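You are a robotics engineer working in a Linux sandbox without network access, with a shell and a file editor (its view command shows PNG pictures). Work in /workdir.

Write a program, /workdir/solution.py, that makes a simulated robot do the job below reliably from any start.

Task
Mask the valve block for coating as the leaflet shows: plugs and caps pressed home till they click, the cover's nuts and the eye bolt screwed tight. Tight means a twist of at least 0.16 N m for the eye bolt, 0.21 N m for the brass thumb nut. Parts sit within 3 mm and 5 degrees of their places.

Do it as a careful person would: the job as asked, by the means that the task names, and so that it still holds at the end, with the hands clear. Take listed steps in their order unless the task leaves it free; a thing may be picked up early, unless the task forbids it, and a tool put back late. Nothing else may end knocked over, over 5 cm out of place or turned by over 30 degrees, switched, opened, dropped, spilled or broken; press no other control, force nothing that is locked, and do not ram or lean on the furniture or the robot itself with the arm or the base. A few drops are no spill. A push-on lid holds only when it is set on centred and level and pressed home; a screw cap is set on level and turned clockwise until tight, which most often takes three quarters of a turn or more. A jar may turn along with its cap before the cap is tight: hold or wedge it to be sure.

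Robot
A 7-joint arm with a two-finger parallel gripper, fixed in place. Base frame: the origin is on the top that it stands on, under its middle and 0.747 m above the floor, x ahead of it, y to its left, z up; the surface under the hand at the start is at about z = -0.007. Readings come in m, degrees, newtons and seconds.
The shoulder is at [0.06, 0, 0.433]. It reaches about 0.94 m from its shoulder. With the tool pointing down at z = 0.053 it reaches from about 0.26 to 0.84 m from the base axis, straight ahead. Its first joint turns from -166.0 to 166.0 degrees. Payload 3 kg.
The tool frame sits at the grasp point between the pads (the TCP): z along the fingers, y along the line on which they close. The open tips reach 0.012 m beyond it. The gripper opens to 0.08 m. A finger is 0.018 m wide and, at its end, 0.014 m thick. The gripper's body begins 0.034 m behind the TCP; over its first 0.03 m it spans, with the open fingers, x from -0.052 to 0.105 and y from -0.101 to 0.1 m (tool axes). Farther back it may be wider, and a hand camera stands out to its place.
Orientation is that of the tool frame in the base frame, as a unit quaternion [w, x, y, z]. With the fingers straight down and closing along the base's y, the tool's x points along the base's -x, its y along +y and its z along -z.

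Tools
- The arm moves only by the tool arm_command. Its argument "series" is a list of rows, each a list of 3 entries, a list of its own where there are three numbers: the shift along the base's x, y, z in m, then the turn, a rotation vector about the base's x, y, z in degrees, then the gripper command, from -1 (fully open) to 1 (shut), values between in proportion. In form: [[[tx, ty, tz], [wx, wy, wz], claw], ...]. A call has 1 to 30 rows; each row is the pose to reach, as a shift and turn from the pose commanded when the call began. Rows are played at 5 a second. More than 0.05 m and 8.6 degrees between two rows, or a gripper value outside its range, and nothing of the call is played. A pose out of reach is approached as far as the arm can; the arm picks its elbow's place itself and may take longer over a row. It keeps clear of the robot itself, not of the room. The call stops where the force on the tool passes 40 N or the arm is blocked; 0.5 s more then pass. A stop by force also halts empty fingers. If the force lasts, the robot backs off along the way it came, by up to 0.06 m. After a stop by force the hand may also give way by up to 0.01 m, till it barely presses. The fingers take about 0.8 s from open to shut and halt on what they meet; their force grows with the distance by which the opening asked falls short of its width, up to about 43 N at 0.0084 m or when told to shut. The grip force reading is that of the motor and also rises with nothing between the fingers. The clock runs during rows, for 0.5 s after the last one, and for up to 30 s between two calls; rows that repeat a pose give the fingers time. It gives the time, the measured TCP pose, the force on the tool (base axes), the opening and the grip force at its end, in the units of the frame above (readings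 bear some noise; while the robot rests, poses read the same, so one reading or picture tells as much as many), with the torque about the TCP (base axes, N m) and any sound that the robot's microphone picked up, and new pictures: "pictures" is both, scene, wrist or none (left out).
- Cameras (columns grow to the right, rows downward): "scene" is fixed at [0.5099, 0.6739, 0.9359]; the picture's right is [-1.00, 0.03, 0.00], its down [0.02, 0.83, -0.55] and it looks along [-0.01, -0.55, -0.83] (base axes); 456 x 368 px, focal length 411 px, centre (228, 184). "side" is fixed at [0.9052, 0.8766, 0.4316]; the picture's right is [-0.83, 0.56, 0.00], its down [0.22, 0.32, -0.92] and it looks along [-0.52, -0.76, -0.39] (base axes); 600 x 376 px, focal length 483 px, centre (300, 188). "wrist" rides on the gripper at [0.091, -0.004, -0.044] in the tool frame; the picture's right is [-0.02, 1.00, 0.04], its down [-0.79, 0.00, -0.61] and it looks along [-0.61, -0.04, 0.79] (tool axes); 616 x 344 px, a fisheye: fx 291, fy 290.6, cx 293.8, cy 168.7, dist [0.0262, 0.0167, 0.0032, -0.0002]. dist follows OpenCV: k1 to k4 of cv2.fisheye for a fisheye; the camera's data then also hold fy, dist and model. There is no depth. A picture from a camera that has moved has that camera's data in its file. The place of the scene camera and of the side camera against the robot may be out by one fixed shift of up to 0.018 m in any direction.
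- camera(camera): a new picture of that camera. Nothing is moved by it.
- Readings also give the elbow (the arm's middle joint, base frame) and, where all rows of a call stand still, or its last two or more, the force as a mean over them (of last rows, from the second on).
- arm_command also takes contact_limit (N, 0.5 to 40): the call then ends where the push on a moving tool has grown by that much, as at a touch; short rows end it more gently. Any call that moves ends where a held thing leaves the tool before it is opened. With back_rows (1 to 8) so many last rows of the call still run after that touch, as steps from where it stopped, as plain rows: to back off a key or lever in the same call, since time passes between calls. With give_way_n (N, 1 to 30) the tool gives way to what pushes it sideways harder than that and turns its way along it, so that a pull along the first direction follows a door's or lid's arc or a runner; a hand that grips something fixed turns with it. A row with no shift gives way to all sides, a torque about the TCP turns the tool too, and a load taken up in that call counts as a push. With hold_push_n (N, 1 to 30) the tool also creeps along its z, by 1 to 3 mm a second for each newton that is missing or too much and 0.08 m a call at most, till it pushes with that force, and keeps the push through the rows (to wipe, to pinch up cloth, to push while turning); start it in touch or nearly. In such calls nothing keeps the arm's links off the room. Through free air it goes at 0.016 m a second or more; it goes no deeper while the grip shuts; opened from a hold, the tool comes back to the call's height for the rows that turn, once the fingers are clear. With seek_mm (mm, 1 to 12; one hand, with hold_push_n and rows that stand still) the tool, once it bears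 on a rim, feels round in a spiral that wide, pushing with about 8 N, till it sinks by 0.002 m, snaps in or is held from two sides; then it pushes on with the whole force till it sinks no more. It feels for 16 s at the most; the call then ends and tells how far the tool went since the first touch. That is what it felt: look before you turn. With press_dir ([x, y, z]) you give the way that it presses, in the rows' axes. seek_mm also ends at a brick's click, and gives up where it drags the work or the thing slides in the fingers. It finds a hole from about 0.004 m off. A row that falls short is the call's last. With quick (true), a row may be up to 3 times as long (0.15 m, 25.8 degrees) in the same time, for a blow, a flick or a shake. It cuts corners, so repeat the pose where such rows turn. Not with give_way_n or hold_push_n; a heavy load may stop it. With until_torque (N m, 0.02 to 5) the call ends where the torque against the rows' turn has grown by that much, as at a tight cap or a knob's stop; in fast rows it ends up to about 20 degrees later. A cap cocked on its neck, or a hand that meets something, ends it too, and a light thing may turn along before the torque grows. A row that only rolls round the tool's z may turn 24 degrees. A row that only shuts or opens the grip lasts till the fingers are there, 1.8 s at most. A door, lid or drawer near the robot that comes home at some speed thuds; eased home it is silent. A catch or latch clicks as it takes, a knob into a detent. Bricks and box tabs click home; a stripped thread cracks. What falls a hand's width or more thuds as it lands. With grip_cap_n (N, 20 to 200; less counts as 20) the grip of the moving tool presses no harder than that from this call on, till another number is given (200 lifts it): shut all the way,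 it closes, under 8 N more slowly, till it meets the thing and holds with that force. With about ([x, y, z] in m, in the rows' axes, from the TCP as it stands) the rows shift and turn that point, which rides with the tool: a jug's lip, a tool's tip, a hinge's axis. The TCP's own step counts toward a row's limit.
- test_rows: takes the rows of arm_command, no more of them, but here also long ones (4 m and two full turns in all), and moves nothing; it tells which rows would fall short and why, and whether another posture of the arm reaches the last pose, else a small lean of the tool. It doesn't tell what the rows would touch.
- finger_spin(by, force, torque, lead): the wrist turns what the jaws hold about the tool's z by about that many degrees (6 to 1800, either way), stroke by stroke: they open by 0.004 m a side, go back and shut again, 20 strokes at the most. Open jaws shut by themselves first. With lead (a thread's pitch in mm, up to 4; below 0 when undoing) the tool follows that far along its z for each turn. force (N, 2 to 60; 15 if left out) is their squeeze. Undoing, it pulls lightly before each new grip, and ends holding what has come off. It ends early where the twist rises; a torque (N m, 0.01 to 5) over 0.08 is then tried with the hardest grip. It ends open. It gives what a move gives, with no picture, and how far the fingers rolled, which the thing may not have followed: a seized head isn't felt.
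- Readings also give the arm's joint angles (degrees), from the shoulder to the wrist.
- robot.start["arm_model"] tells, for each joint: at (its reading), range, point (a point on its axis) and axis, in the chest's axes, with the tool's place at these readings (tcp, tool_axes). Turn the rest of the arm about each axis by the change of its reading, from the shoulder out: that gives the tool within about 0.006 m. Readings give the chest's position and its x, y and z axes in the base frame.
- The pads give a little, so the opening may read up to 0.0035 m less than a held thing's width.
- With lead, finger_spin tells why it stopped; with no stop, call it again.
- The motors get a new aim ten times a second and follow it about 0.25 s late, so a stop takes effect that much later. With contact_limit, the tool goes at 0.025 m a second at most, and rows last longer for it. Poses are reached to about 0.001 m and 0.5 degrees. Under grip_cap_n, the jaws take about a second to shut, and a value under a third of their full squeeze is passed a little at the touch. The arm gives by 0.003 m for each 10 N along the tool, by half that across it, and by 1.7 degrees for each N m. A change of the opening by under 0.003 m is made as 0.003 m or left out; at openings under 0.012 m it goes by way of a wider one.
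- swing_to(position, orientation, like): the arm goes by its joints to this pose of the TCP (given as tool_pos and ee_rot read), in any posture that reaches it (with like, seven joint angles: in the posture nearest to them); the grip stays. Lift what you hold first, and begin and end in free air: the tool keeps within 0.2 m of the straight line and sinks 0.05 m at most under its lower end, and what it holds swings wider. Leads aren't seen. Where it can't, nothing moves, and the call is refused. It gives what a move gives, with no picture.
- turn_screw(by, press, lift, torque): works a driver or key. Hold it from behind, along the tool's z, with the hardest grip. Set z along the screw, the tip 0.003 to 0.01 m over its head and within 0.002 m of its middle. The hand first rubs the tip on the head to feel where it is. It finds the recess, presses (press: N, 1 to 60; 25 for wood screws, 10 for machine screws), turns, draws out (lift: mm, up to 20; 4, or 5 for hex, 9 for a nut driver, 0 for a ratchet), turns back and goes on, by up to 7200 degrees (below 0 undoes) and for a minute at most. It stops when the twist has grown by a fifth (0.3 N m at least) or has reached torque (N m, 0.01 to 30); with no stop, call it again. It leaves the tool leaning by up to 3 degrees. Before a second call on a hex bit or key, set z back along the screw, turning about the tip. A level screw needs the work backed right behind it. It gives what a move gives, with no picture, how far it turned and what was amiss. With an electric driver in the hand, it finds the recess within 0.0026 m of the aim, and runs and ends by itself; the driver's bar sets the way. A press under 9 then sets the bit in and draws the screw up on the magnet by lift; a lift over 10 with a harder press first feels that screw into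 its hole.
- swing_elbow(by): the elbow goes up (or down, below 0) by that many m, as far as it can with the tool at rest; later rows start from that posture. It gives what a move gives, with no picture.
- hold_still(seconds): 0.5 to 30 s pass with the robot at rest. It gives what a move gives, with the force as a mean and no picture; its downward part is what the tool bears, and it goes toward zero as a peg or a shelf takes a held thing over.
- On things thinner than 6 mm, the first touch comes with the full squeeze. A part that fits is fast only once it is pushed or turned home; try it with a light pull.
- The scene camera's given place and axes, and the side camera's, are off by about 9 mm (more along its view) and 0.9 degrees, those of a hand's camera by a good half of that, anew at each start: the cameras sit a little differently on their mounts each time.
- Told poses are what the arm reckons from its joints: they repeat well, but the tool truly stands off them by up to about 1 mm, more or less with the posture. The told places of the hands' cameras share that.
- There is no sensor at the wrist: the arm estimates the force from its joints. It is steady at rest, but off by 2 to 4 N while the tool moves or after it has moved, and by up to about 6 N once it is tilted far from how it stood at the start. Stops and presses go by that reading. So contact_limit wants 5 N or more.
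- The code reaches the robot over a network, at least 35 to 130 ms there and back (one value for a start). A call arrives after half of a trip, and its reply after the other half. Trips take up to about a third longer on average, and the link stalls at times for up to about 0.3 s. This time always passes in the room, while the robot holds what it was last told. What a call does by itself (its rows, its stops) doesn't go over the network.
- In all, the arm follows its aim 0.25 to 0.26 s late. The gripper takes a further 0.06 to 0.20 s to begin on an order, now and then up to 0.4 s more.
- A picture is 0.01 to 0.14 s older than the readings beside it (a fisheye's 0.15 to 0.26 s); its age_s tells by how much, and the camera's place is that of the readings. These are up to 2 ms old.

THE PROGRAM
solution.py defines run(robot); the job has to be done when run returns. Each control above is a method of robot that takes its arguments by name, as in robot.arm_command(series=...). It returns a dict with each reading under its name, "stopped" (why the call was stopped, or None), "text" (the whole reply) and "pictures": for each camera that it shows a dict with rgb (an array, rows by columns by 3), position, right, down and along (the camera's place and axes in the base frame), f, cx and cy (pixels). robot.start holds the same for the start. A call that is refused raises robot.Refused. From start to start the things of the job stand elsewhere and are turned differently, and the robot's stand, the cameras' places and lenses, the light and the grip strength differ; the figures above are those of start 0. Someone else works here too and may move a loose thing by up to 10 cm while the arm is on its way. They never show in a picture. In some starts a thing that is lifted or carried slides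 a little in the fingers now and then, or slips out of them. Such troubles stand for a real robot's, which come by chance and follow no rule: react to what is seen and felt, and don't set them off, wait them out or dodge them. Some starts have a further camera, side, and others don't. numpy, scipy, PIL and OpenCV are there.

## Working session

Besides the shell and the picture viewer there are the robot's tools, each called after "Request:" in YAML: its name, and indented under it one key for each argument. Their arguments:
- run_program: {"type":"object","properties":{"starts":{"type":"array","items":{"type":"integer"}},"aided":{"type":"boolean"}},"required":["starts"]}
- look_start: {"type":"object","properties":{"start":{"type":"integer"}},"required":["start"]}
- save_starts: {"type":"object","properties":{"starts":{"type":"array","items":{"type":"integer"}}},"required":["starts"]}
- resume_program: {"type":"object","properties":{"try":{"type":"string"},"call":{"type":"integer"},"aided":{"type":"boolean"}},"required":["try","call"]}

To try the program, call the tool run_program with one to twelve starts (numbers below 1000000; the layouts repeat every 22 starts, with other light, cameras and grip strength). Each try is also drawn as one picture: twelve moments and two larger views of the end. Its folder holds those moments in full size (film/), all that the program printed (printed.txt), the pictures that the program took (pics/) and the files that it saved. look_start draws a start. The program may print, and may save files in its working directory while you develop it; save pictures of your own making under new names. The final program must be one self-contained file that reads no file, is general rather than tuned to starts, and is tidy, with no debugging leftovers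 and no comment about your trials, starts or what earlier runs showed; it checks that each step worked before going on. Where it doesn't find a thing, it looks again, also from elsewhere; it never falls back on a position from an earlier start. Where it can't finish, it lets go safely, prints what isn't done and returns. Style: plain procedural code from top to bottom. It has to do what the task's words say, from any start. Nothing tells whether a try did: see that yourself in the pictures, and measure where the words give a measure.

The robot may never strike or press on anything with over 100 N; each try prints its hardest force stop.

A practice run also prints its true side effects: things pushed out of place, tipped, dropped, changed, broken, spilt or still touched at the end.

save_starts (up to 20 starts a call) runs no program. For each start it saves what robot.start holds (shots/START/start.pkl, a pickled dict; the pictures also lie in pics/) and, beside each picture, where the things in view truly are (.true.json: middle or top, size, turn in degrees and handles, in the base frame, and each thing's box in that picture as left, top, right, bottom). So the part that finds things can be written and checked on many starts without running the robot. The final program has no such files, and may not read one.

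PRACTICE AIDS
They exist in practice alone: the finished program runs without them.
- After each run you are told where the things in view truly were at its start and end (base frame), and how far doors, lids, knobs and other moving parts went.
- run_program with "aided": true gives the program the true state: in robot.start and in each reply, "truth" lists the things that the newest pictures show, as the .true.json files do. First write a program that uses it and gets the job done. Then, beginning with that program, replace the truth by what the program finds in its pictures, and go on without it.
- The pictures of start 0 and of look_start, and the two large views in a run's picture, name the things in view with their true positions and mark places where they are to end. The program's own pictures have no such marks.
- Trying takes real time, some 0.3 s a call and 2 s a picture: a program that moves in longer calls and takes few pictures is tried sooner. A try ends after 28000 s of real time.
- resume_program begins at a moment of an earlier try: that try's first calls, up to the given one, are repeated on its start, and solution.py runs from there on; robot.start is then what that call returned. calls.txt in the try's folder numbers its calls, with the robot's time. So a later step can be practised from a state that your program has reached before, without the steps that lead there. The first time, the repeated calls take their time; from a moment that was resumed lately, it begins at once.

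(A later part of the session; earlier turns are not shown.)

Request:
run_program:
  starts: [258,259,260,261,262,263,264,265,266,267,268,269]

```text
start 258: the program ran to its end; ended at 1993 s after 1201 calls; force stops 0; side effects: none; picture: runs/071_start258/film.png
truly, at the start (base frame, m): flange cover middle [0.465, 0.032, 0.004], turned 141.0 degrees; red masking plug middle [0.359, 0.184, 0.01], turned -84.0 degrees; red masking plug middle [0.455, 0.588, 0.01], turned 7.0 degrees; blue masking plug middle [0.557, 0.561, 0.006], turned -125.0 degrees; blue masking plug middle [0.397, 0.206, 0.006], turned -8.0 degrees; blue masking plug middle [0.337, 0.244, 0.006], turned 80.0 degrees; green masking plug middle [0.221, 0.423, 0.005], turned -143.0 degrees; green masking plug middle [0.378, 0.543, 0.005], turned 150.0 degrees; yellow stud cap middle [0.226, 0.049, 0.005], turned -90.0 degrees; yellow stud cap middle [0.576, 0.248, 0.005], turned 15.0 degrees; yellow stud cap middle [0.447, 0.237, 0.005], turned -162.0 degrees; yellow stud cap middle [0.568, 0.357, 0.005], turned 165.0 degrees; brass thumb nut middle [0.333, 0.007, 0.006], turned -94.0 degrees; brass thumb nut middle [0.519, 0.185, 0.006], turned 111.0 degrees; eye bolt middle [0.469, 0.339, 0.005], turned 12.0 degrees; plug holder middle [0.458, 0.452, 0.044], turned 16.0 degrees
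truly, at the end (base frame, m): flange cover middle [0.181, 0.236, 0.048], turned 48.0 degrees; red masking plug middle [0.279, 0.346, 0.042], turned 30.0 degrees; red masking plug middle [0.324, 0.396, 0.042], turned -81.0 degrees; blue masking plug middle [0.331, 0.345, 0.042], turned -91.0 degrees; blue masking plug middle [0.256, 0.321, 0.042], turned -53.0 degrees; blue masking plug middle [0.249, 0.372, 0.042], turned -138.0 degrees; green masking plug middle [0.301, 0.371, 0.042], turned 165.0 degrees; green masking plug middle [0.308, 0.319, 0.042], turned -68.0 degrees; yellow stud cap middle [0.287, 0.293, 0.05], turned 19.0 degrees; yellow stud cap middle [0.293, 0.424, 0.05], turned 44.0 degrees; yellow stud cap middle [0.225, 0.349, 0.05], turned 58.0 degrees; yellow stud cap middle [0.355, 0.369, 0.051], turned -178.0 degrees; brass thumb nut middle [0.154, 0.261, 0.064], turned -168.0 degrees; brass thumb nut middle [0.207, 0.213, 0.064], turned 94.0 degrees; eye bolt middle [0.224, 0.291, 0.051], turned -156.0 degrees; valve block middle [0.247, 0.311, 0.032], turned 48.0 degrees

start 259: the program ran to its end; ended at 1699 s after 993 calls; force stops 1, the hardest at 40 N; side effects: none; picture: runs/071_start259/film.png
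truly, at the start (base frame, m): flange cover middle [0.225, 0.298, 0.007], turned 125.0 degrees; red masking plug middle [0.794, 0.148, 0.013], turned 92.0 degrees; red masking plug middle [0.497, 0.093, 0.013], turned -135.0 degrees; blue masking plug middle [0.751, 0.092, 0.009], turned -68.0 degrees; blue masking plug middle [0.601, 0.032, 0.009], turned -79.0 degrees; blue masking plug middle [0.436, 0.131, 0.009], turned 74.0 degrees; green masking plug middle [0.592, 0.346, 0.008], turned 38.0 degrees; green masking plug middle [0.823, 0.337, 0.008], turned 49.0 degrees; yellow stud cap middle [0.367, 0.015, 0.008], turned 164.0 degrees; yellow stud cap middle [0.349, 0.098, 0.008], turned 89.0 degrees; yellow stud cap middle [0.636, 0.136, 0.008], turned -152.0 degrees; yellow stud cap middle [0.582, 0.144, 0.008], turned 51.0 degrees; brass thumb nut middle [0.267, 0.227, 0.009], turned 100.0 degrees; brass thumb nut middle [0.587, 0.097, 0.009], turned 141.0 degrees; eye bolt middle [0.84, 0.065, 0.008], turned -149.0 degrees; valve block middle [0.443, 0.233, 0.036], turned 6.0 degrees
truly, at the end (base frame, m): flange cover middle [0.342, 0.22, 0.052], turned 7.0 degrees; red masking plug middle [0.491, 0.238, 0.046], turned -49.0 degrees; red masking plug middle [0.56, 0.246, 0.046], turned -28.0 degrees; blue masking plug middle [0.53, 0.201, 0.046], turned -110.0 degrees; blue masking plug middle [0.457, 0.234, 0.046], turned -80.0 degrees; blue masking plug middle [0.486, 0.278, 0.046], turned 42.0 degrees; green masking plug middle [0.525, 0.242, 0.046], turned -51.0 degrees; green masking plug middle [0.496, 0.197, 0.046], turned 12.0 degrees; yellow stud cap middle [0.555, 0.288, 0.054], turned -103.0 degrees; yellow stud cap middle [0.452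, 0.276, 0.054], turned -73.0 degrees; yellow stud cap middle [0.565, 0.203, 0.055], turned -94.0 degrees; yellow stud cap middle [0.462, 0.191, 0.055], turned 37.0 degrees; brass thumb nut middle [0.337, 0.256, 0.068], turned -124.0 degrees; brass thumb nut middle [0.346, 0.184, 0.068], turned 35.0 degrees; eye bolt middle [0.412, 0.232, 0.055], turned 149.0 degrees; valve block middle [0.443, 0.232, 0.036], turned 7.0 degrees
Trying again, since the nut is not seen to stand in its place.

start 260: the program ran to its end; ended at 1773 s after 1132 calls; force stops 0; side effects: none; picture: runs/071_start260/film.png
truly, at the start (base frame, m): flange cover middle [0.053, 0.48, 0.0], turned 88.0 degrees; red masking plug middle [0.614, 0.356, 0.006], turned -160.0 degrees; red masking plug middle [0.645, 0.146, 0.006], turned -133.0 degrees; blue masking plug middle [0.791, 0.093, 0.003], turned -90.0 degrees; blue masking plug middle [0.586, 0.099, 0.003], turned -71.0 degrees; blue masking plug middle [0.798, 0.144, 0.003], turned 62.0 degrees; green masking plug middle [0.846, 0.256, 0.001], turned 56.0 degrees; green masking plug middle [0.661, 0.062, 0.001], turned -143.0 degrees; yellow stud cap middle [0.146, 0.423, 0.002], turned 35.0 degrees; yellow stud cap middle [0.698, 0.139, 0.002], turned 146.0 degrees; yellow stud cap middle [0.313, 0.013, 0.002], turned -55.0 degrees; yellow stud cap middle [0.459, 0.08, 0.002], turned 47.0 degrees; brass thumb nut middle [0.687, 0.321, 0.002], turned -126.0 degrees; brass thumb nut middle [0.35, 0.076, 0.002], turned -44.0 degrees; eye bolt middle [0.519, 0.148, 0.001], turned 43.0 degrees; leaflet middle [0.374, 0.546, 0.124], turned -6.0 degrees
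truly, at the end (base frame, m): flange cover middle [0.3, 0.23, 0.042], turned 32.0 degrees; red masking plug middle [0.471, 0.339, 0.037], turned -39.0 degrees; red masking plug middle [0.417, 0.304, 0.037], turned 51.0 degrees; blue masking plug middle [0.464, 0.29, 0.037], turned 6.0 degrees; blue masking plug middle [0.39, 0.287, 0.037], turned -17.0 degrees; blue masking plug middle [0.397, 0.336, 0.037], turned 29.0 degrees; green masking plug middle [0.444, 0.322, 0.037], turned 36.0 degrees; green masking plug middle [0.437, 0.273, 0.037], turned 14.0 degrees; yellow stud cap middle [0.45, 0.372, 0.044], turned 27.0 degrees; yellow stud cap middle [0.492, 0.305, 0.044], turned -76.0 degrees; yellow stud cap middle [0.411, 0.254, 0.044], turned -63.0 degrees; yellow stud cap middle [0.369, 0.321, 0.044], turned -159.0 degrees; brass thumb nut middle [0.281, 0.258, 0.057], turned -50.0 degrees; brass thumb nut middle [0.318, 0.201, 0.057], turned 37.0 degrees; eye bolt middle [0.353, 0.268, 0.045], turned 5.0 degrees; valve block middle [0.379, 0.28, 0.027], turned 32.0 degrees
Trying again, since the cap is not to be seen between the fingers.
Trying again, since the cap does not go onto its stud.
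Trying again, since the cap does not go onto its stud.

start 261: the program ran to its end; ended at 1865 s after 1102 calls; force stops 2, the hardest at 47 N; side effects: none; picture: runs/071_start261/film.png
truly, at the start (base frame, m): flange cover middle [0.102, 0.51, 0.006], turned -71.0 degrees; red masking plug middle [0.389, -0.131, 0.013], turned -92.0 degrees; red masking plug middle [0.607, -0.074, 0.013], turned 113.0 degrees; blue masking plug middle [0.633, -0.273, 0.009], turned 17.0 degrees; blue masking plug middle [0.336, -0.159, 0.009], turned -17.0 degrees; blue masking plug middle [0.562, -0.26, 0.009], turned -144.0 degrees; green masking plug middle [0.697, -0.201, 0.007], turned 39.0 degrees; green masking plug middle [0.452, -0.128, 0.007], turned 60.0 degrees; yellow stud cap middle [0.243, -0.007, 0.007], turned 74.0 degrees; yellow stud cap middle [0.283, 0.221, 0.007], turned 72.0 degrees; yellow stud cap middle [0.39, 0.306, 0.007], turned 174.0 degrees; yellow stud cap middle [0.656, -0.322, 0.007], turned -89.0 degrees; brass thumb nut middle [0.523, -0.387, 0.009], turned -15.0 degrees; brass thumb nut middle [0.434, -0.265, 0.009], turned 72.0 degrees; eye bolt middle [0.392, -0.24, 0.007], turned 121.0 degrees; plug holder middle [0.572, -0.149, 0.011], turned 137.0 degrees
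truly, at the end (base frame, m): flange cover middle [0.327, 0.14, 0.053], turned 149.0 degrees; red masking plug middle [0.519, 0.022, 0.046], turned -24.0 degrees; red masking plug middle [0.459, 0.059, 0.046], turned -46.0 degrees; blue masking plug middle [0.467, 0.005, 0.046], turned -27.0 degrees; blue masking plug middle [0.481, 0.095, 0.046], turned -37.0 degrees; blue masking plug middle [0.429, 0.078, 0.046], turned 77.0 degrees; green masking plug middle [0.489, 0.041, 0.046], turned -34.0 degrees; green masking plug middle [0.437, 0.024, 0.046], turned 85.0 degrees; yellow stud cap middle [0.406, 0.041, 0.056], turned -151.0 degrees; yellow stud cap middle [0.452, 0.115, 0.055], turned 176.0 degrees; yellow stud cap middle [0.542, 0.06, 0.055], turned 143.0 degrees; yellow stud cap middle [0.497, -0.015, 0.056], turned 73.0 degrees; brass thumb nut middle [0.347, 0.172, 0.069], turned 52.0 degrees; brass thumb nut middle [0.308, 0.108, 0.069], turned 146.0 degrees; eye bolt middle [0.392, 0.105, 0.056], turned 159.0 degrees; valve block middle [0.416, 0.086, 0.036], turned -31.0 degrees
Trying again, since a swing ended short: the held thing left the tool; the commanded pose is now the measured one.
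Trying again, since a swing ended short: the held thing left the tool; the commanded pose is now the measured one.

start 262: the program ran to its end; ended at 1681 s after 1083 calls; force stops 0; side effects: mk nut2 is still touched; picture: runs/071_start262/film.png
truly, at the start (base frame, m): flange cover middle [0.486, 0.608, 0.001], turned -77.0 degrees; red masking plug middle [0.226, 0.235, 0.007], turned 74.0 degrees; red masking plug middle [0.286, 0.244, 0.007], turned 37.0 degrees; blue masking plug middle [0.56, 0.467, 0.004], turned 32.0 degrees; blue masking plug middle [0.313, 0.485, 0.004], turned 52.0 degrees; blue masking plug middle [0.015, 0.438, 0.004], turned -128.0 degrees; green masking plug middle [0.373, 0.521, 0.002], turned -159.0 degrees; green masking plug middle [0.463, 0.497, 0.002], turned -14.0 degrees; yellow stud cap middle [0.237, 0.539, 0.002], turned -53.0 degrees; yellow stud cap middle [0.703, 0.508, 0.002], turned 175.0 degrees; yellow stud cap middle [0.545, 0.562, 0.002], turned -122.0 degrees; yellow stud cap middle [0.194, 0.167, 0.002], turned 82.0 degrees; brass thumb nut middle [0.057, 0.404, 0.003], turned -14.0 degrees; brass thumb nut middle [0.05, 0.271, 0.003], turned -178.0 degrees; eye bolt middle [0.293, 0.414, 0.002], turned -168.0 degrees; leaflet middle [0.622, 0.107, 0.118], turned -166.0 degrees
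truly, at the end (base frame, m): flange cover middle [0.554, 0.279, 0.043], turned 163.0 degrees; red masking plug middle [0.362, 0.339, 0.037], turned 28.0 degrees; red masking plug middle [0.422, 0.32, 0.037], turned 35.0 degrees; blue masking plug middle [0.411, 0.284, 0.037], turned 61.0 degrees; blue masking plug middle [0.453, 0.31, 0.037], turned -28.0 degrees; blue masking plug middle [0.403, 0.365, 0.037], turned 49.0 degrees; green masking plug middle [0.433, 0.355, 0.037], turned 1.0 degrees; green masking plug middle [0.392, 0.329, 0.037], turned 158.0 degrees; yellow stud cap middle [0.351, 0.301, 0.045], turned 64.0 degrees; yellow stud cap middle [0.464, 0.348, 0.045], turned 171.0 degrees; yellow stud cap middle [0.441, 0.273, 0.045], turned 152.0 degrees; yellow stud cap middle [0.374, 0.376, 0.045], turned -49.0 degrees; brass thumb nut middle [0.564, 0.311, 0.057], turned -141.0 degrees; brass thumb nut middle [0.544, 0.247, 0.063], turned -132.0 degrees; eye bolt middle [0.293, 0.414, 0.002], turned -168.0 degrees; valve block middle [0.465, 0.307, 0.028], turned 163.0 degrees
Trying again, since the hand could not rise: stopped in row 3: the held thing left the tool; the commanded pose is now the measured one.
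Trying again, since the nut no longer lies as it did.
Trying again, since the hand met something beside the nut.
While freeing the hand: the hand could not rise: stopped in row 2: the arm was blocked (forearm on something outside); the commanded pose is now the measured one.
While freeing the hand: the hand could not rise: stopped in row 2: the arm was blocked (forearm on something outside); the commanded pose is now the measured one.
While freeing the hand: the hand could not rise: stopped in row 2: the arm was blocked (forearm on something outside); the commanded pose is now the measured one.
Stopped, since the hand cannot be freed. Not fitted: nut, eye bolt.
The hand stays where it is, since the hand could not rise: stopped in row 2: the arm was blocked (forearm on something outside); the commanded pose is now the measured one.

start 263: the program ran to its end; ended at 1822 s after 1153 calls; force stops 6, the hardest at 40 N; side effects: none; picture: runs/071_start263/film.png
truly, at the start (base frame, m): flange cover middle [0.068, 0.454, 0.001], turned -73.0 degrees; red masking plug middle [0.844, 0.163, 0.007], turned 4.0 degrees; red masking plug middle [0.779, 0.274, 0.007], turned 124.0 degrees; blue masking plug middle [0.564, 0.066, 0.003], turned -31.0 degrees; blue masking plug middle [0.826, 0.011, 0.003], turned -25.0 degrees; blue masking plug middle [0.733, -0.036, 0.003], turned -154.0 degrees; green masking plug middle [0.584, 0.02, 0.002], turned 166.0 degrees; green masking plug middle [0.698, 0.082, 0.002], turned 130.0 degrees; yellow stud cap middle [0.251, 0.284, 0.002], turned -140.0 degrees; yellow stud cap middle [0.853, 0.234, 0.002], turned -131.0 degrees; yellow stud cap middle [0.275, 0.126, 0.002], turned -7.0 degrees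; yellow stud cap middle [0.476, -0.024, 0.002], turned -17.0 degrees; brass thumb nut middle [0.448, 0.025, 0.003], turned 70.0 degrees; brass thumb nut middle [0.367, 0.084, 0.003], turned 153.0 degrees; eye bolt middle [0.889, 0.073, 0.002], turned 43.0 degrees; leaflet middle [0.368, 0.435, 0.124], turned -3.0 degrees
truly, at the end (base frame, m): flange cover middle [0.355, 0.191, 0.043], turned -174.0 degrees; red masking plug middle [0.557, 0.211, 0.037], turned -10.0 degrees; red masking plug middle [0.493, 0.205, 0.037], turned -6.0 degrees; blue masking plug middle [0.461, 0.202, 0.037], turned -74.0 degrees; blue masking plug middle [0.489, 0.242, 0.037], turned -20.0 degrees; blue masking plug middle [0.529, 0.171, 0.037], turned -95.0 degrees; green masking plug middle [0.497, 0.168, 0.037], turned 85.0 degrees; green masking plug middle [0.525, 0.208, 0.037], turned 16.0 degrees; yellow stud cap middle [0.553, 0.251, 0.044], turned 180.0 degrees; yellow stud cap middle [0.56, 0.172, 0.044], turned 115.0 degrees; yellow stud cap middle [0.465, 0.163, 0.044], turned -25.0 degrees; yellow stud cap middle [0.457, 0.241, 0.044], turned 3.0 degrees; brass thumb nut middle [0.351, 0.225, 0.057], turned 17.0 degrees; brass thumb nut middle [0.358, 0.157, 0.057], turned 22.0 degrees; eye bolt middle [0.42, 0.201, 0.045], turned 168.0 degrees; valve block middle [0.448, 0.2, 0.028], turned 6.0 degrees

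start 264: the program ran to its end; ended at 1882 s after 1112 calls; force stops 1, the hardest at 40 N; side effects: none; picture: runs/071_start264/film.png
truly, at the start (base frame, m): flange cover middle [0.372, 0.278, -0.001], turned -148.0 degrees; red masking plug middle [0.263, 0.058, 0.006], turned -105.0 degrees; red masking plug middle [0.301, 0.184, 0.006], turned -90.0 degrees; blue masking plug middle [0.396, -0.001, 0.002], turned -71.0 degrees; blue masking plug middle [0.535, -0.034, 0.002], turned 147.0 degrees; blue masking plug middle [0.257, -0.032, 0.002], turned 137.0 degrees; green masking plug middle [0.401, -0.2, 0.001], turned -160.0 degrees; green masking plug middle [0.237, -0.189, 0.0], turned -33.0 degrees; yellow stud cap middle [0.352, -0.276, 0.001], turned -134.0 degrees; yellow stud cap middle [0.814, 0.333, 0.001], turned 55.0 degrees; yellow stud cap middle [0.497, 0.243, 0.001], turned 54.0 degrees; yellow stud cap middle [0.478, 0.362, 0.001], turned 35.0 degrees; brass thumb nut middle [0.381, 0.076, 0.002], turned 30.0 degrees; brass thumb nut middle [0.197, -0.25, 0.002], turned 51.0 degrees; eye bolt middle [0.473, -0.091, 0.001], turned 8.0 degrees; valve block middle [0.551, 0.147, 0.027], turned -120.0 degrees
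truly, at the end (base frame, m): flange cover middle [0.597, 0.23, 0.043], turned -120.0 degrees; red masking plug middle [0.494, 0.049, 0.037], turned -23.0 degrees; red masking plug middle [0.527, 0.106, 0.037], turned -6.0 degrees; blue masking plug middle [0.543, 0.135, 0.037], turned 5.0 degrees; blue masking plug middle [0.477, 0.097, 0.037], turned 116.0 degrees; blue masking plug middle [0.56, 0.087, 0.037], turned -93.0 degrees; green masking plug middle [0.493, 0.125, 0.037], turned -121.0 degrees; green masking plug middle [0.51, 0.078, 0.037], turned -123.0 degrees; yellow stud cap middle [0.529, 0.029, 0.044], turned -136.0 degrees; yellow stud cap middle [0.459, 0.069, 0.044], turned -102.0 degrees; yellow stud cap middle [0.578, 0.115, 0.044], turned -81.0 degrees; yellow stud cap middle [0.508, 0.155, 0.044], turned -47.0 degrees; brass thumb nut middle [0.627, 0.213, 0.058], turned 121.0 degrees; brass thumb nut middle [0.567, 0.247, 0.058], turned -149.0 degrees; eye bolt middle [0.567, 0.17, 0.045], turned 175.0 degrees; valve block middle [0.55, 0.146, 0.027], turned -120.0 degrees
Trying again, since the hand could not rise: stopped in row 1: the held thing left the tool; the commanded pose is now the measured one.
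Trying again, since a move ended short: stopped in row 8: the force on the tool changed by as much as was asked; the commanded pose now lies on the row's line, as far along as the tool got.

start 265: the program ran to its end; ended at 1674 s after 1050 calls; force stops 2, the hardest at 43 N; side effects: none; picture: runs/071_start265/film.png
truly, at the start (base frame, m): flange cover middle [0.098, 0.496, 0.006], turned 69.0 degrees; red masking plug middle [0.751, 0.274, 0.012], turned -57.0 degrees; red masking plug middle [0.482, 0.153, 0.012], turned 90.0 degrees; blue masking plug middle [0.787, 0.069, 0.008], turned 148.0 degrees; blue masking plug middle [0.604, 0.096, 0.009], turned 27.0 degrees; blue masking plug middle [0.547, 0.061, 0.008], turned -37.0 degrees; green masking plug middle [0.749, 0.067, 0.007], turned -20.0 degrees; green masking plug middle [0.528, 0.13, 0.007], turned -70.0 degrees; yellow stud cap middle [0.32, 0.029, 0.007], turned -126.0 degrees; yellow stud cap middle [0.724, 0.107, 0.007], turned 46.0 degrees; yellow stud cap middle [0.471, 0.058, 0.007], turned 127.0 degrees; yellow stud cap middle [0.065, 0.264, 0.007], turned -101.0 degrees; brass thumb nut middle [0.296, 0.185, 0.008], turned 160.0 degrees; brass thumb nut middle [-0.007, 0.277, 0.008], turned -9.0 degrees; eye bolt middle [0.693, 0.321, 0.007], turned -177.0 degrees; plug holder middle [0.649, 0.221, 0.01], turned -20.0 degrees
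truly, at the end (base frame, m): flange cover middle [0.227, 0.3, 0.052], turned 5.0 degrees; red masking plug middle [0.378, 0.313, 0.045], turned -7.0 degrees; red masking plug middle [0.448, 0.319, 0.045], turned -15.0 degrees; blue masking plug middle [0.417, 0.276, 0.045], turned 1.0 degrees; blue masking plug middle [0.375, 0.354, 0.045], turned 19.0 degrees; blue masking plug middle [0.344, 0.31, 0.045], turned 137.0 degrees; green masking plug middle [0.413, 0.316, 0.045], turned -14.0 degrees; green masking plug middle [0.382, 0.273, 0.045], turned 9.0 degrees; yellow stud cap middle [0.34, 0.353, 0.055], turned -65.0 degrees; yellow stud cap middle [0.452, 0.277, 0.055], turned -9.0 degrees; yellow stud cap middle [0.347, 0.267, 0.054], turned 61.0 degrees; yellow stud cap middle [0.444, 0.362, 0.054], turned 49.0 degrees; brass thumb nut middle [0.23, 0.263, 0.067], turned -78.0 degrees; brass thumb nut middle [0.224, 0.337, 0.067], turned 33.0 degrees; eye bolt middle [0.298, 0.31, 0.054], turned 60.0 degrees; valve block middle [0.329, 0.309, 0.035], turned 5.0 degrees

start 266: the program ran to its end; ended at 1501 s after 934 calls; force stops 1, the hardest at 40 N; side effects: none; picture: runs/071_start266/film.png
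truly, at the start (base frame, m): flange cover middle [0.287, -0.007, -0.002], turned -30.0 degrees; red masking plug middle [0.498, -0.478, 0.004], turned 132.0 degrees; red masking plug middle [0.53, -0.553, 0.004], turned 13.0 degrees; blue masking plug middle [0.641, -0.575, 0.0], turned 6.0 degrees; blue masking plug middle [0.695, -0.403, 0.0], turned 25.0 degrees; blue masking plug middle [0.619, -0.388, 0.0], turned 139.0 degrees; green masking plug middle [0.4, -0.329, -0.001], turned -42.0 degrees; green masking plug middle [0.542, -0.618, -0.001], turned 135.0 degrees; yellow stud cap middle [0.266, -0.196, -0.001], turned -102.0 degrees; yellow stud cap middle [0.289, -0.341, -0.001], turned 68.0 degrees; yellow stud cap middle [0.138, -0.178, -0.001], turned 80.0 degrees; yellow stud cap middle [0.595, -0.573, -0.001], turned -80.0 degrees; brass thumb nut middle [0.296, -0.232, 0.0], turned 151.0 degrees; brass thumb nut middle [0.657, -0.508, 0.0], turned -144.0 degrees; eye bolt middle [0.317, -0.42, -0.001], turned -30.0 degrees
truly, at the end (base frame, m): flange cover middle [0.287, -0.007, -0.002], turned -30.0 degrees; red masking plug middle [0.538, -0.265, 0.035], turned -21.0 degrees; red masking plug middle [0.485, -0.225, 0.035], turned -46.0 degrees; blue masking plug middle [0.508, -0.194, 0.035], turned -16.0 degrees; blue masking plug middle [0.458, -0.205, 0.035], turned -161.0 degrees; blue masking plug middle [0.488, -0.276, 0.035], turned -169.0 degrees; green masking plug middle [0.511, -0.245, 0.035], turned -70.0 degrees; green masking plug middle [0.461, -0.256, 0.035], turned -25.0 degrees; yellow stud cap middle [0.434, -0.238, 0.043], turned -85.0 degrees; yellow stud cap middle [0.483, -0.173, 0.043], turned -95.0 degrees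; yellow stud cap middle [0.562, -0.233, 0.043], turned -121.0 degrees; yellow stud cap middle [0.656, -0.639, -0.001], turned 19.0 degrees; brass thumb nut middle [0.296, -0.232, 0.0], turned 151.0 degrees; brass thumb nut middle [0.657, -0.508, 0.0], turned -144.0 degrees; eye bolt middle [0.317, -0.42, -0.001], turned -30.0 degrees; valve block middle [0.447, -0.197, 0.026], turned -37.0 degrees
Trying again, since the cap no longer lies as it did.
Trying again, since the cap lies out of reach.
Trying again, since the cap lies out of reach.
Trying again, since the cap lies out of reach.
Trying again, since the cap lies out of reach.
Trying again, since the cap lies out of reach.
Trying again, since the cap lies out of reach.
Trying again, since the cap lies out of reach.
Trying again, since the cap lies out of reach.
Trying again, since the cap lies out of reach.
Trying again, since the cap lies out of reach.
Trying again, since the cap lies out of reach.
Trying again, since the cap lies out of reach.
Trying again, since the cap lies out of reach.
Stopped, since no try with a cap has worked. Not fitted: cap, cover, nut, nut, eye bolt.

start 267: the program ran to its end; ended at 1996 s after 1163 calls; force stops 4, the hardest at 48 N; side effects: none; picture: runs/071_start267/film.png
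truly, at the start (base frame, m): flange cover middle [0.413, 0.329, -0.001], turned 84.0 degrees; red masking plug middle [0.46, -0.387, 0.006], turned 141.0 degrees; red masking plug middle [0.271, -0.367, 0.006], turned -123.0 degrees; blue masking plug middle [0.139, -0.274, 0.002], turned 171.0 degrees; blue masking plug middle [0.221, -0.43, 0.002], turned -111.0 degrees; blue masking plug middle [0.407, -0.335, 0.002], turned -15.0 degrees; green masking plug middle [0.408, -0.536, 0.0], turned 161.0 degrees; green masking plug middle [0.27, -0.105, 0.0], turned 143.0 degrees; yellow stud cap middle [0.329, 0.104, 0.0], turned -122.0 degrees; yellow stud cap middle [0.224, 0.115, 0.0], turned -152.0 degrees; yellow stud cap middle [0.478, -0.44, 0.0], turned -135.0 degrees; yellow stud cap middle [0.161, -0.08, 0.0], turned 29.0 degrees; brass thumb nut middle [0.226, -0.254, 0.001], turned -119.0 degrees; brass thumb nut middle [0.174, -0.119, 0.001], turned -131.0 degrees; eye bolt middle [0.25, -0.53, 0.0], turned -72.0 degrees; plug holder middle [0.339, -0.364, 0.004], turned -88.0 degrees
truly, at the end (base frame, m): flange cover middle [0.351, 0.013, 0.046], turned -87.0 degrees; red masking plug middle [0.366, -0.21, 0.039], turned -96.0 degrees; red masking plug middle [0.361, -0.14, 0.039], turned -97.0 degrees; blue masking plug middle [0.359, -0.104, 0.039], turned -143.0 degrees; blue masking plug middle [0.322, -0.177, 0.039], turned 180.0 degrees; blue masking plug middle [0.403, -0.137, 0.039], turned -125.0 degrees; green masking plug middle [0.364, -0.175, 0.039], turned -172.0 degrees; green masking plug middle [0.32, -0.142, 0.039], turned -173.0 degrees; yellow stud cap middle [0.316, -0.107, 0.047], turned 123.0 degrees; yellow stud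 cap middle [0.409, -0.207, 0.047], turned -151.0 degrees; yellow stud cap middle [0.322, -0.213, 0.049], turned 117.0 degrees; yellow stud cap middle [0.403, -0.102, 0.049], turned 152.0 degrees; brass thumb nut middle [0.389, 0.016, 0.061], turned 96.0 degrees; brass thumb nut middle [0.314, 0.011, 0.061], turned 58.0 degrees; eye bolt middle [0.36, -0.059, 0.048], turned -12.0 degrees; valve block middle [0.358, -0.09, 0.029], turned -86.0 degrees
Trying again, since the blue no longer lies as it did.

start 268: the program ran to its end; ended at 1771 s after 1109 calls; force stops 4, the hardest at 46 N; side effects: none; picture: runs/071_start268/film.png
truly, at the start (base frame, m): flange cover middle [0.151, 0.466, 0.002], turned -60.0 degrees; red masking plug middle [0.652, -0.117, 0.008], turned -24.0 degrees; red masking plug middle [0.494, -0.146, 0.008], turned 116.0 degrees; blue masking plug middle [0.36, -0.079, 0.005], turned -43.0 degrees; blue masking plug middle [0.703, 0.034, 0.005], turned 93.0 degrees; blue masking plug middle [0.578, -0.072, 0.005], turned -93.0 degrees; green masking plug middle [0.596, 0.122, 0.003], turned 16.0 degrees; green masking plug middle [0.23, 0.144, 0.003], turned -128.0 degrees; yellow stud cap middle [0.232, 0.068, 0.003], turned 152.0 degrees; yellow stud cap middle [0.715, -0.127, 0.003], turned 2.0 degrees; yellow stud cap middle [0.291, 0.051, 0.003], turned -61.0 degrees; yellow stud cap middle [0.155, 0.222, 0.003], turned 37.0 degrees; brass thumb nut middle [0.071, 0.324, 0.004], turned 79.0 degrees; brass thumb nut middle [0.594, -0.13, 0.004], turned -92.0 degrees; eye bolt middle [0.385, -0.003, 0.003], turned -163.0 degrees; plug holder middle [0.53, 0.04, 0.006], turned 136.0 degrees
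truly, at the end (base frame, m): flange cover middle [0.271, 0.302, 0.045], turned -50.0 degrees; red masking plug middle [0.402, 0.145, 0.039], turned -24.0 degrees; red masking plug middle [0.361, 0.195, 0.039], turned -1.0 degrees; blue masking plug middle [0.34, 0.219, 0.039], turned 59.0 degrees; blue masking plug middle [0.39, 0.219, 0.039], turned -2.0 degrees; blue masking plug middle [0.352, 0.146, 0.039], turned 53.0 degrees; green masking plug middle [0.381, 0.17, 0.039], turned 21.0 degrees; green masking plug middle [0.332, 0.17, 0.039], turned -70.0 degrees; yellow stud cap middle [0.371, 0.245, 0.046], turned 19.0 degrees; yellow stud cap middle [0.371, 0.12, 0.046], turned 131.0 degrees; yellow stud cap middle [0.433, 0.17, 0.046], turned -106.0 degrees; yellow stud cap middle [0.31, 0.194, 0.048], turned -76.0 degrees; brass thumb nut middle [0.245, 0.281, 0.059], turned 5.0 degrees; brass thumb nut middle [0.297, 0.324, 0.059], turned -10.0 degrees; eye bolt middle [0.316, 0.254, 0.047], turned -128.0 degrees; valve block middle [0.332, 0.23, 0.029], turned -50.0 degrees
Trying again, since the hand could not rise: stopped in row 4: the held thing left the tool; the commanded pose is now the measured one.

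start 269: the program ran to its end; ended at 1897 s after 1196 calls; force stops 3, the hardest at 40 N; side effects: none; picture: runs/071_start269/film.png
truly, at the start (base frame, m): flange cover middle [0.13, 0.399, 0.001], turned -35.0 degrees; red masking plug middle [0.41, -0.144, 0.007], turned 58.0 degrees; red masking plug middle [0.333, -0.098, 0.007], turned 124.0 degrees; blue masking plug middle [0.371, -0.222, 0.003], turned 153.0 degrees; blue masking plug middle [0.648, -0.11, 0.003], turned 111.0 degrees; blue masking plug middle [0.56, -0.088, 0.003], turned -23.0 degrees; green masking plug middle [0.7, -0.266, 0.002], turned -148.0 degrees; green masking plug middle [0.261, -0.016, 0.002], turned -132.0 degrees; yellow stud cap middle [0.369, -0.078, 0.002], turned 110.0 degrees; yellow stud cap middle [0.27, 0.053, 0.002], turned 135.0 degrees; yellow stud cap middle [0.255, 0.114, 0.002], turned 27.0 degrees; yellow stud cap middle [0.483, -0.2, 0.002], turned -66.0 degrees; brass thumb nut middle [0.353, 0.299, 0.003], turned 42.0 degrees; brass thumb nut middle [0.36, -0.348, 0.003], turned -94.0 degrees; eye bolt middle [0.678, -0.326, 0.002], turned 173.0 degrees; leaflet middle [0.582, 0.202, 0.12], turned -49.0 degrees
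truly, at the end (base frame, m): flange cover middle [0.344, 0.097, 0.043], turned -40.0 degrees; red masking plug middle [0.452, 0.008, 0.037], turned -109.0 degrees; red masking plug middle [0.501, -0.033, 0.037], turned -92.0 degrees; blue masking plug middle [0.427, 0.028, 0.037], turned 93.0 degrees; blue masking plug middle [0.476, 0.037, 0.037], turned -111.0 degrees; blue masking plug middle [0.452, -0.042, 0.037], turned -42.0 degrees; green masking plug middle [0.476, -0.013, 0.037], turned -35.0 degrees; green masking plug middle [0.428, -0.021, 0.037], turned -57.0 degrees; yellow stud cap middle [0.452, 0.059, 0.045], turned 115.0 degrees; yellow stud cap middle [0.402, -0.002, 0.045], turned 87.0 degrees; yellow stud cap middle [0.526, -0.003, 0.045], turned -151.0 degrees; yellow stud cap middle [0.476, -0.064, 0.045], turned -152.0 degrees; brass thumb nut middle [0.323, 0.071, 0.058], turned 45.0 degrees; brass thumb nut middle [0.366, 0.123, 0.058], turned 120.0 degrees; eye bolt middle [0.398, 0.058, 0.045], turned 44.0 degrees; valve block middle [0.417, 0.037, 0.028], turned -40.0 degrees
Trying again, since a swing ended short: the held thing left the tool; the commanded pose is now the measured one.
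Trying again, since a move ended short: stopped in row 9: the force on the tool changed by as much as was asked; the commanded pose now lies on the row's line, as far along as the tool got.
Trying again, since a move ended short: stopped in row 9: the force on the tool changed by as much as was asked; the commanded pose now lies on the row's line, as far along as the tool got.
```

View /workdir/runs/071_start262/film.png

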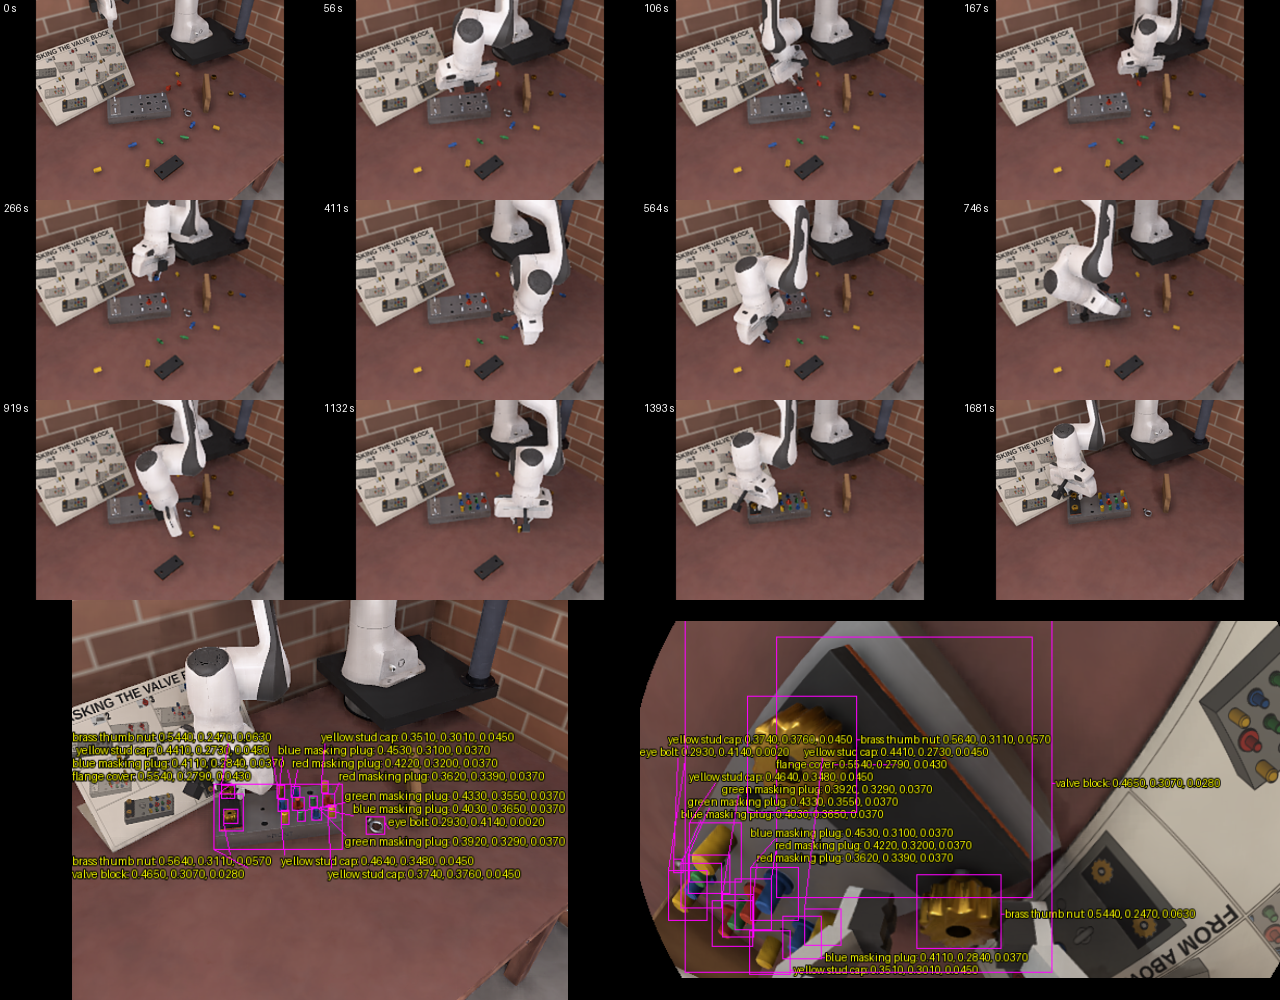

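View /workdir/runs/071_start266/film.png

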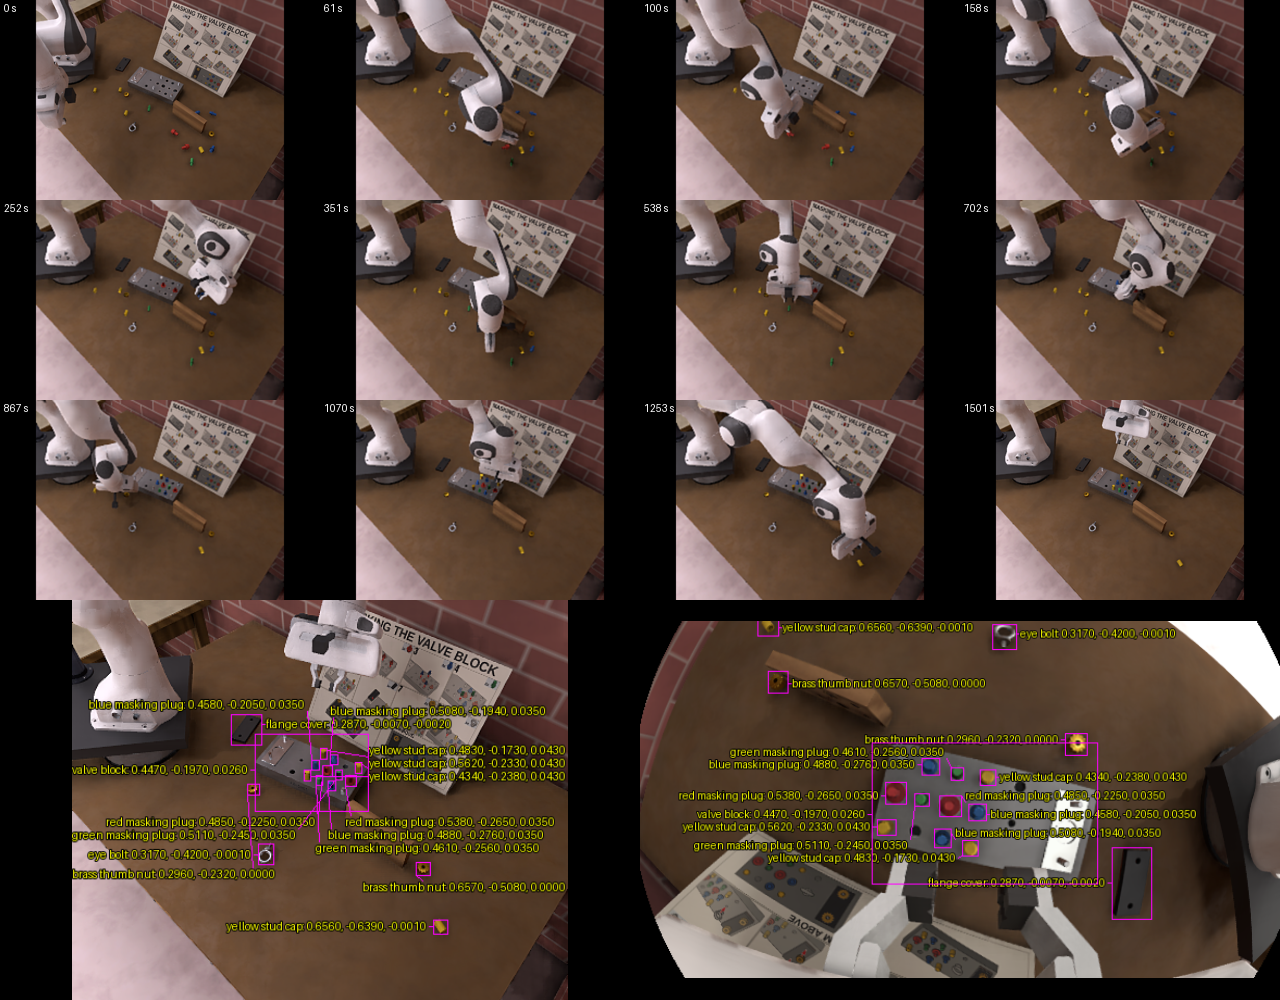

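```bash
cd /workdir; ls runs/071_start262 runs/071_start262/film; tail -40 runs/071_start262/calls.txt | cut -c1-260
```

```text
runs/071_start262:
calls.txt
film
film.png
pics
printed.txt
solution.py

runs/071_start262/film:
00_0s.png
01_56s.png
02_106s.png
03_167s.png
04_266s.png
05_411s.png
06_564s.png
07_746s.png
08_919s.png
09_1132s.png
10_1393s.png
11_1681s.png
1044 1622.7 s swing_to
1045 1623.8 s hold_still
1046 1623.8 s camera
1047 1626.8 s arm_command
1048 1628.0 s arm_command
1049 1629.5 s arm_command
1050 1634.3 s swing_to
1051 1636.9 s swing_to
1052 1639.5 s arm_command
1053 1640.8 s arm_command
1054 1642.2 s arm_command
1055 1644.2 s swing_to
1056 1645.3 s hold_still
1057 1645.3 s camera
1058 1648.4 s swing_to
1059 1649.4 s hold_still
1060 1649.5 s camera
1061 1651.3 s arm_command
1062 1652.9 s swing_to
1063 1653.9 s hold_still
1064 1654.0 s camera
1065 1656.4 s arm_command
1066 1657.8 s arm_command
1067 1659.1 s arm_command
1068 1660.6 s swing_to
1069 1662.5 s swing_to
1070 1664.2 s arm_command
1071 1666.2 s arm_command
1072 1667.3 s arm_command
1073 1668.7 s arm_command
1074 1670.3 s swing_to
1075 1671.3 s arm_command
1076 1672.4 s hold_still
1077 1672.4 s camera
1078 1674.6 s arm_command
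1079 1677.4 s arm_command
1080 1678.3 s arm_command
1081 1679.2 s arm_command
1082 1680.1 s arm_command
1083 1681.0 s arm_command
```

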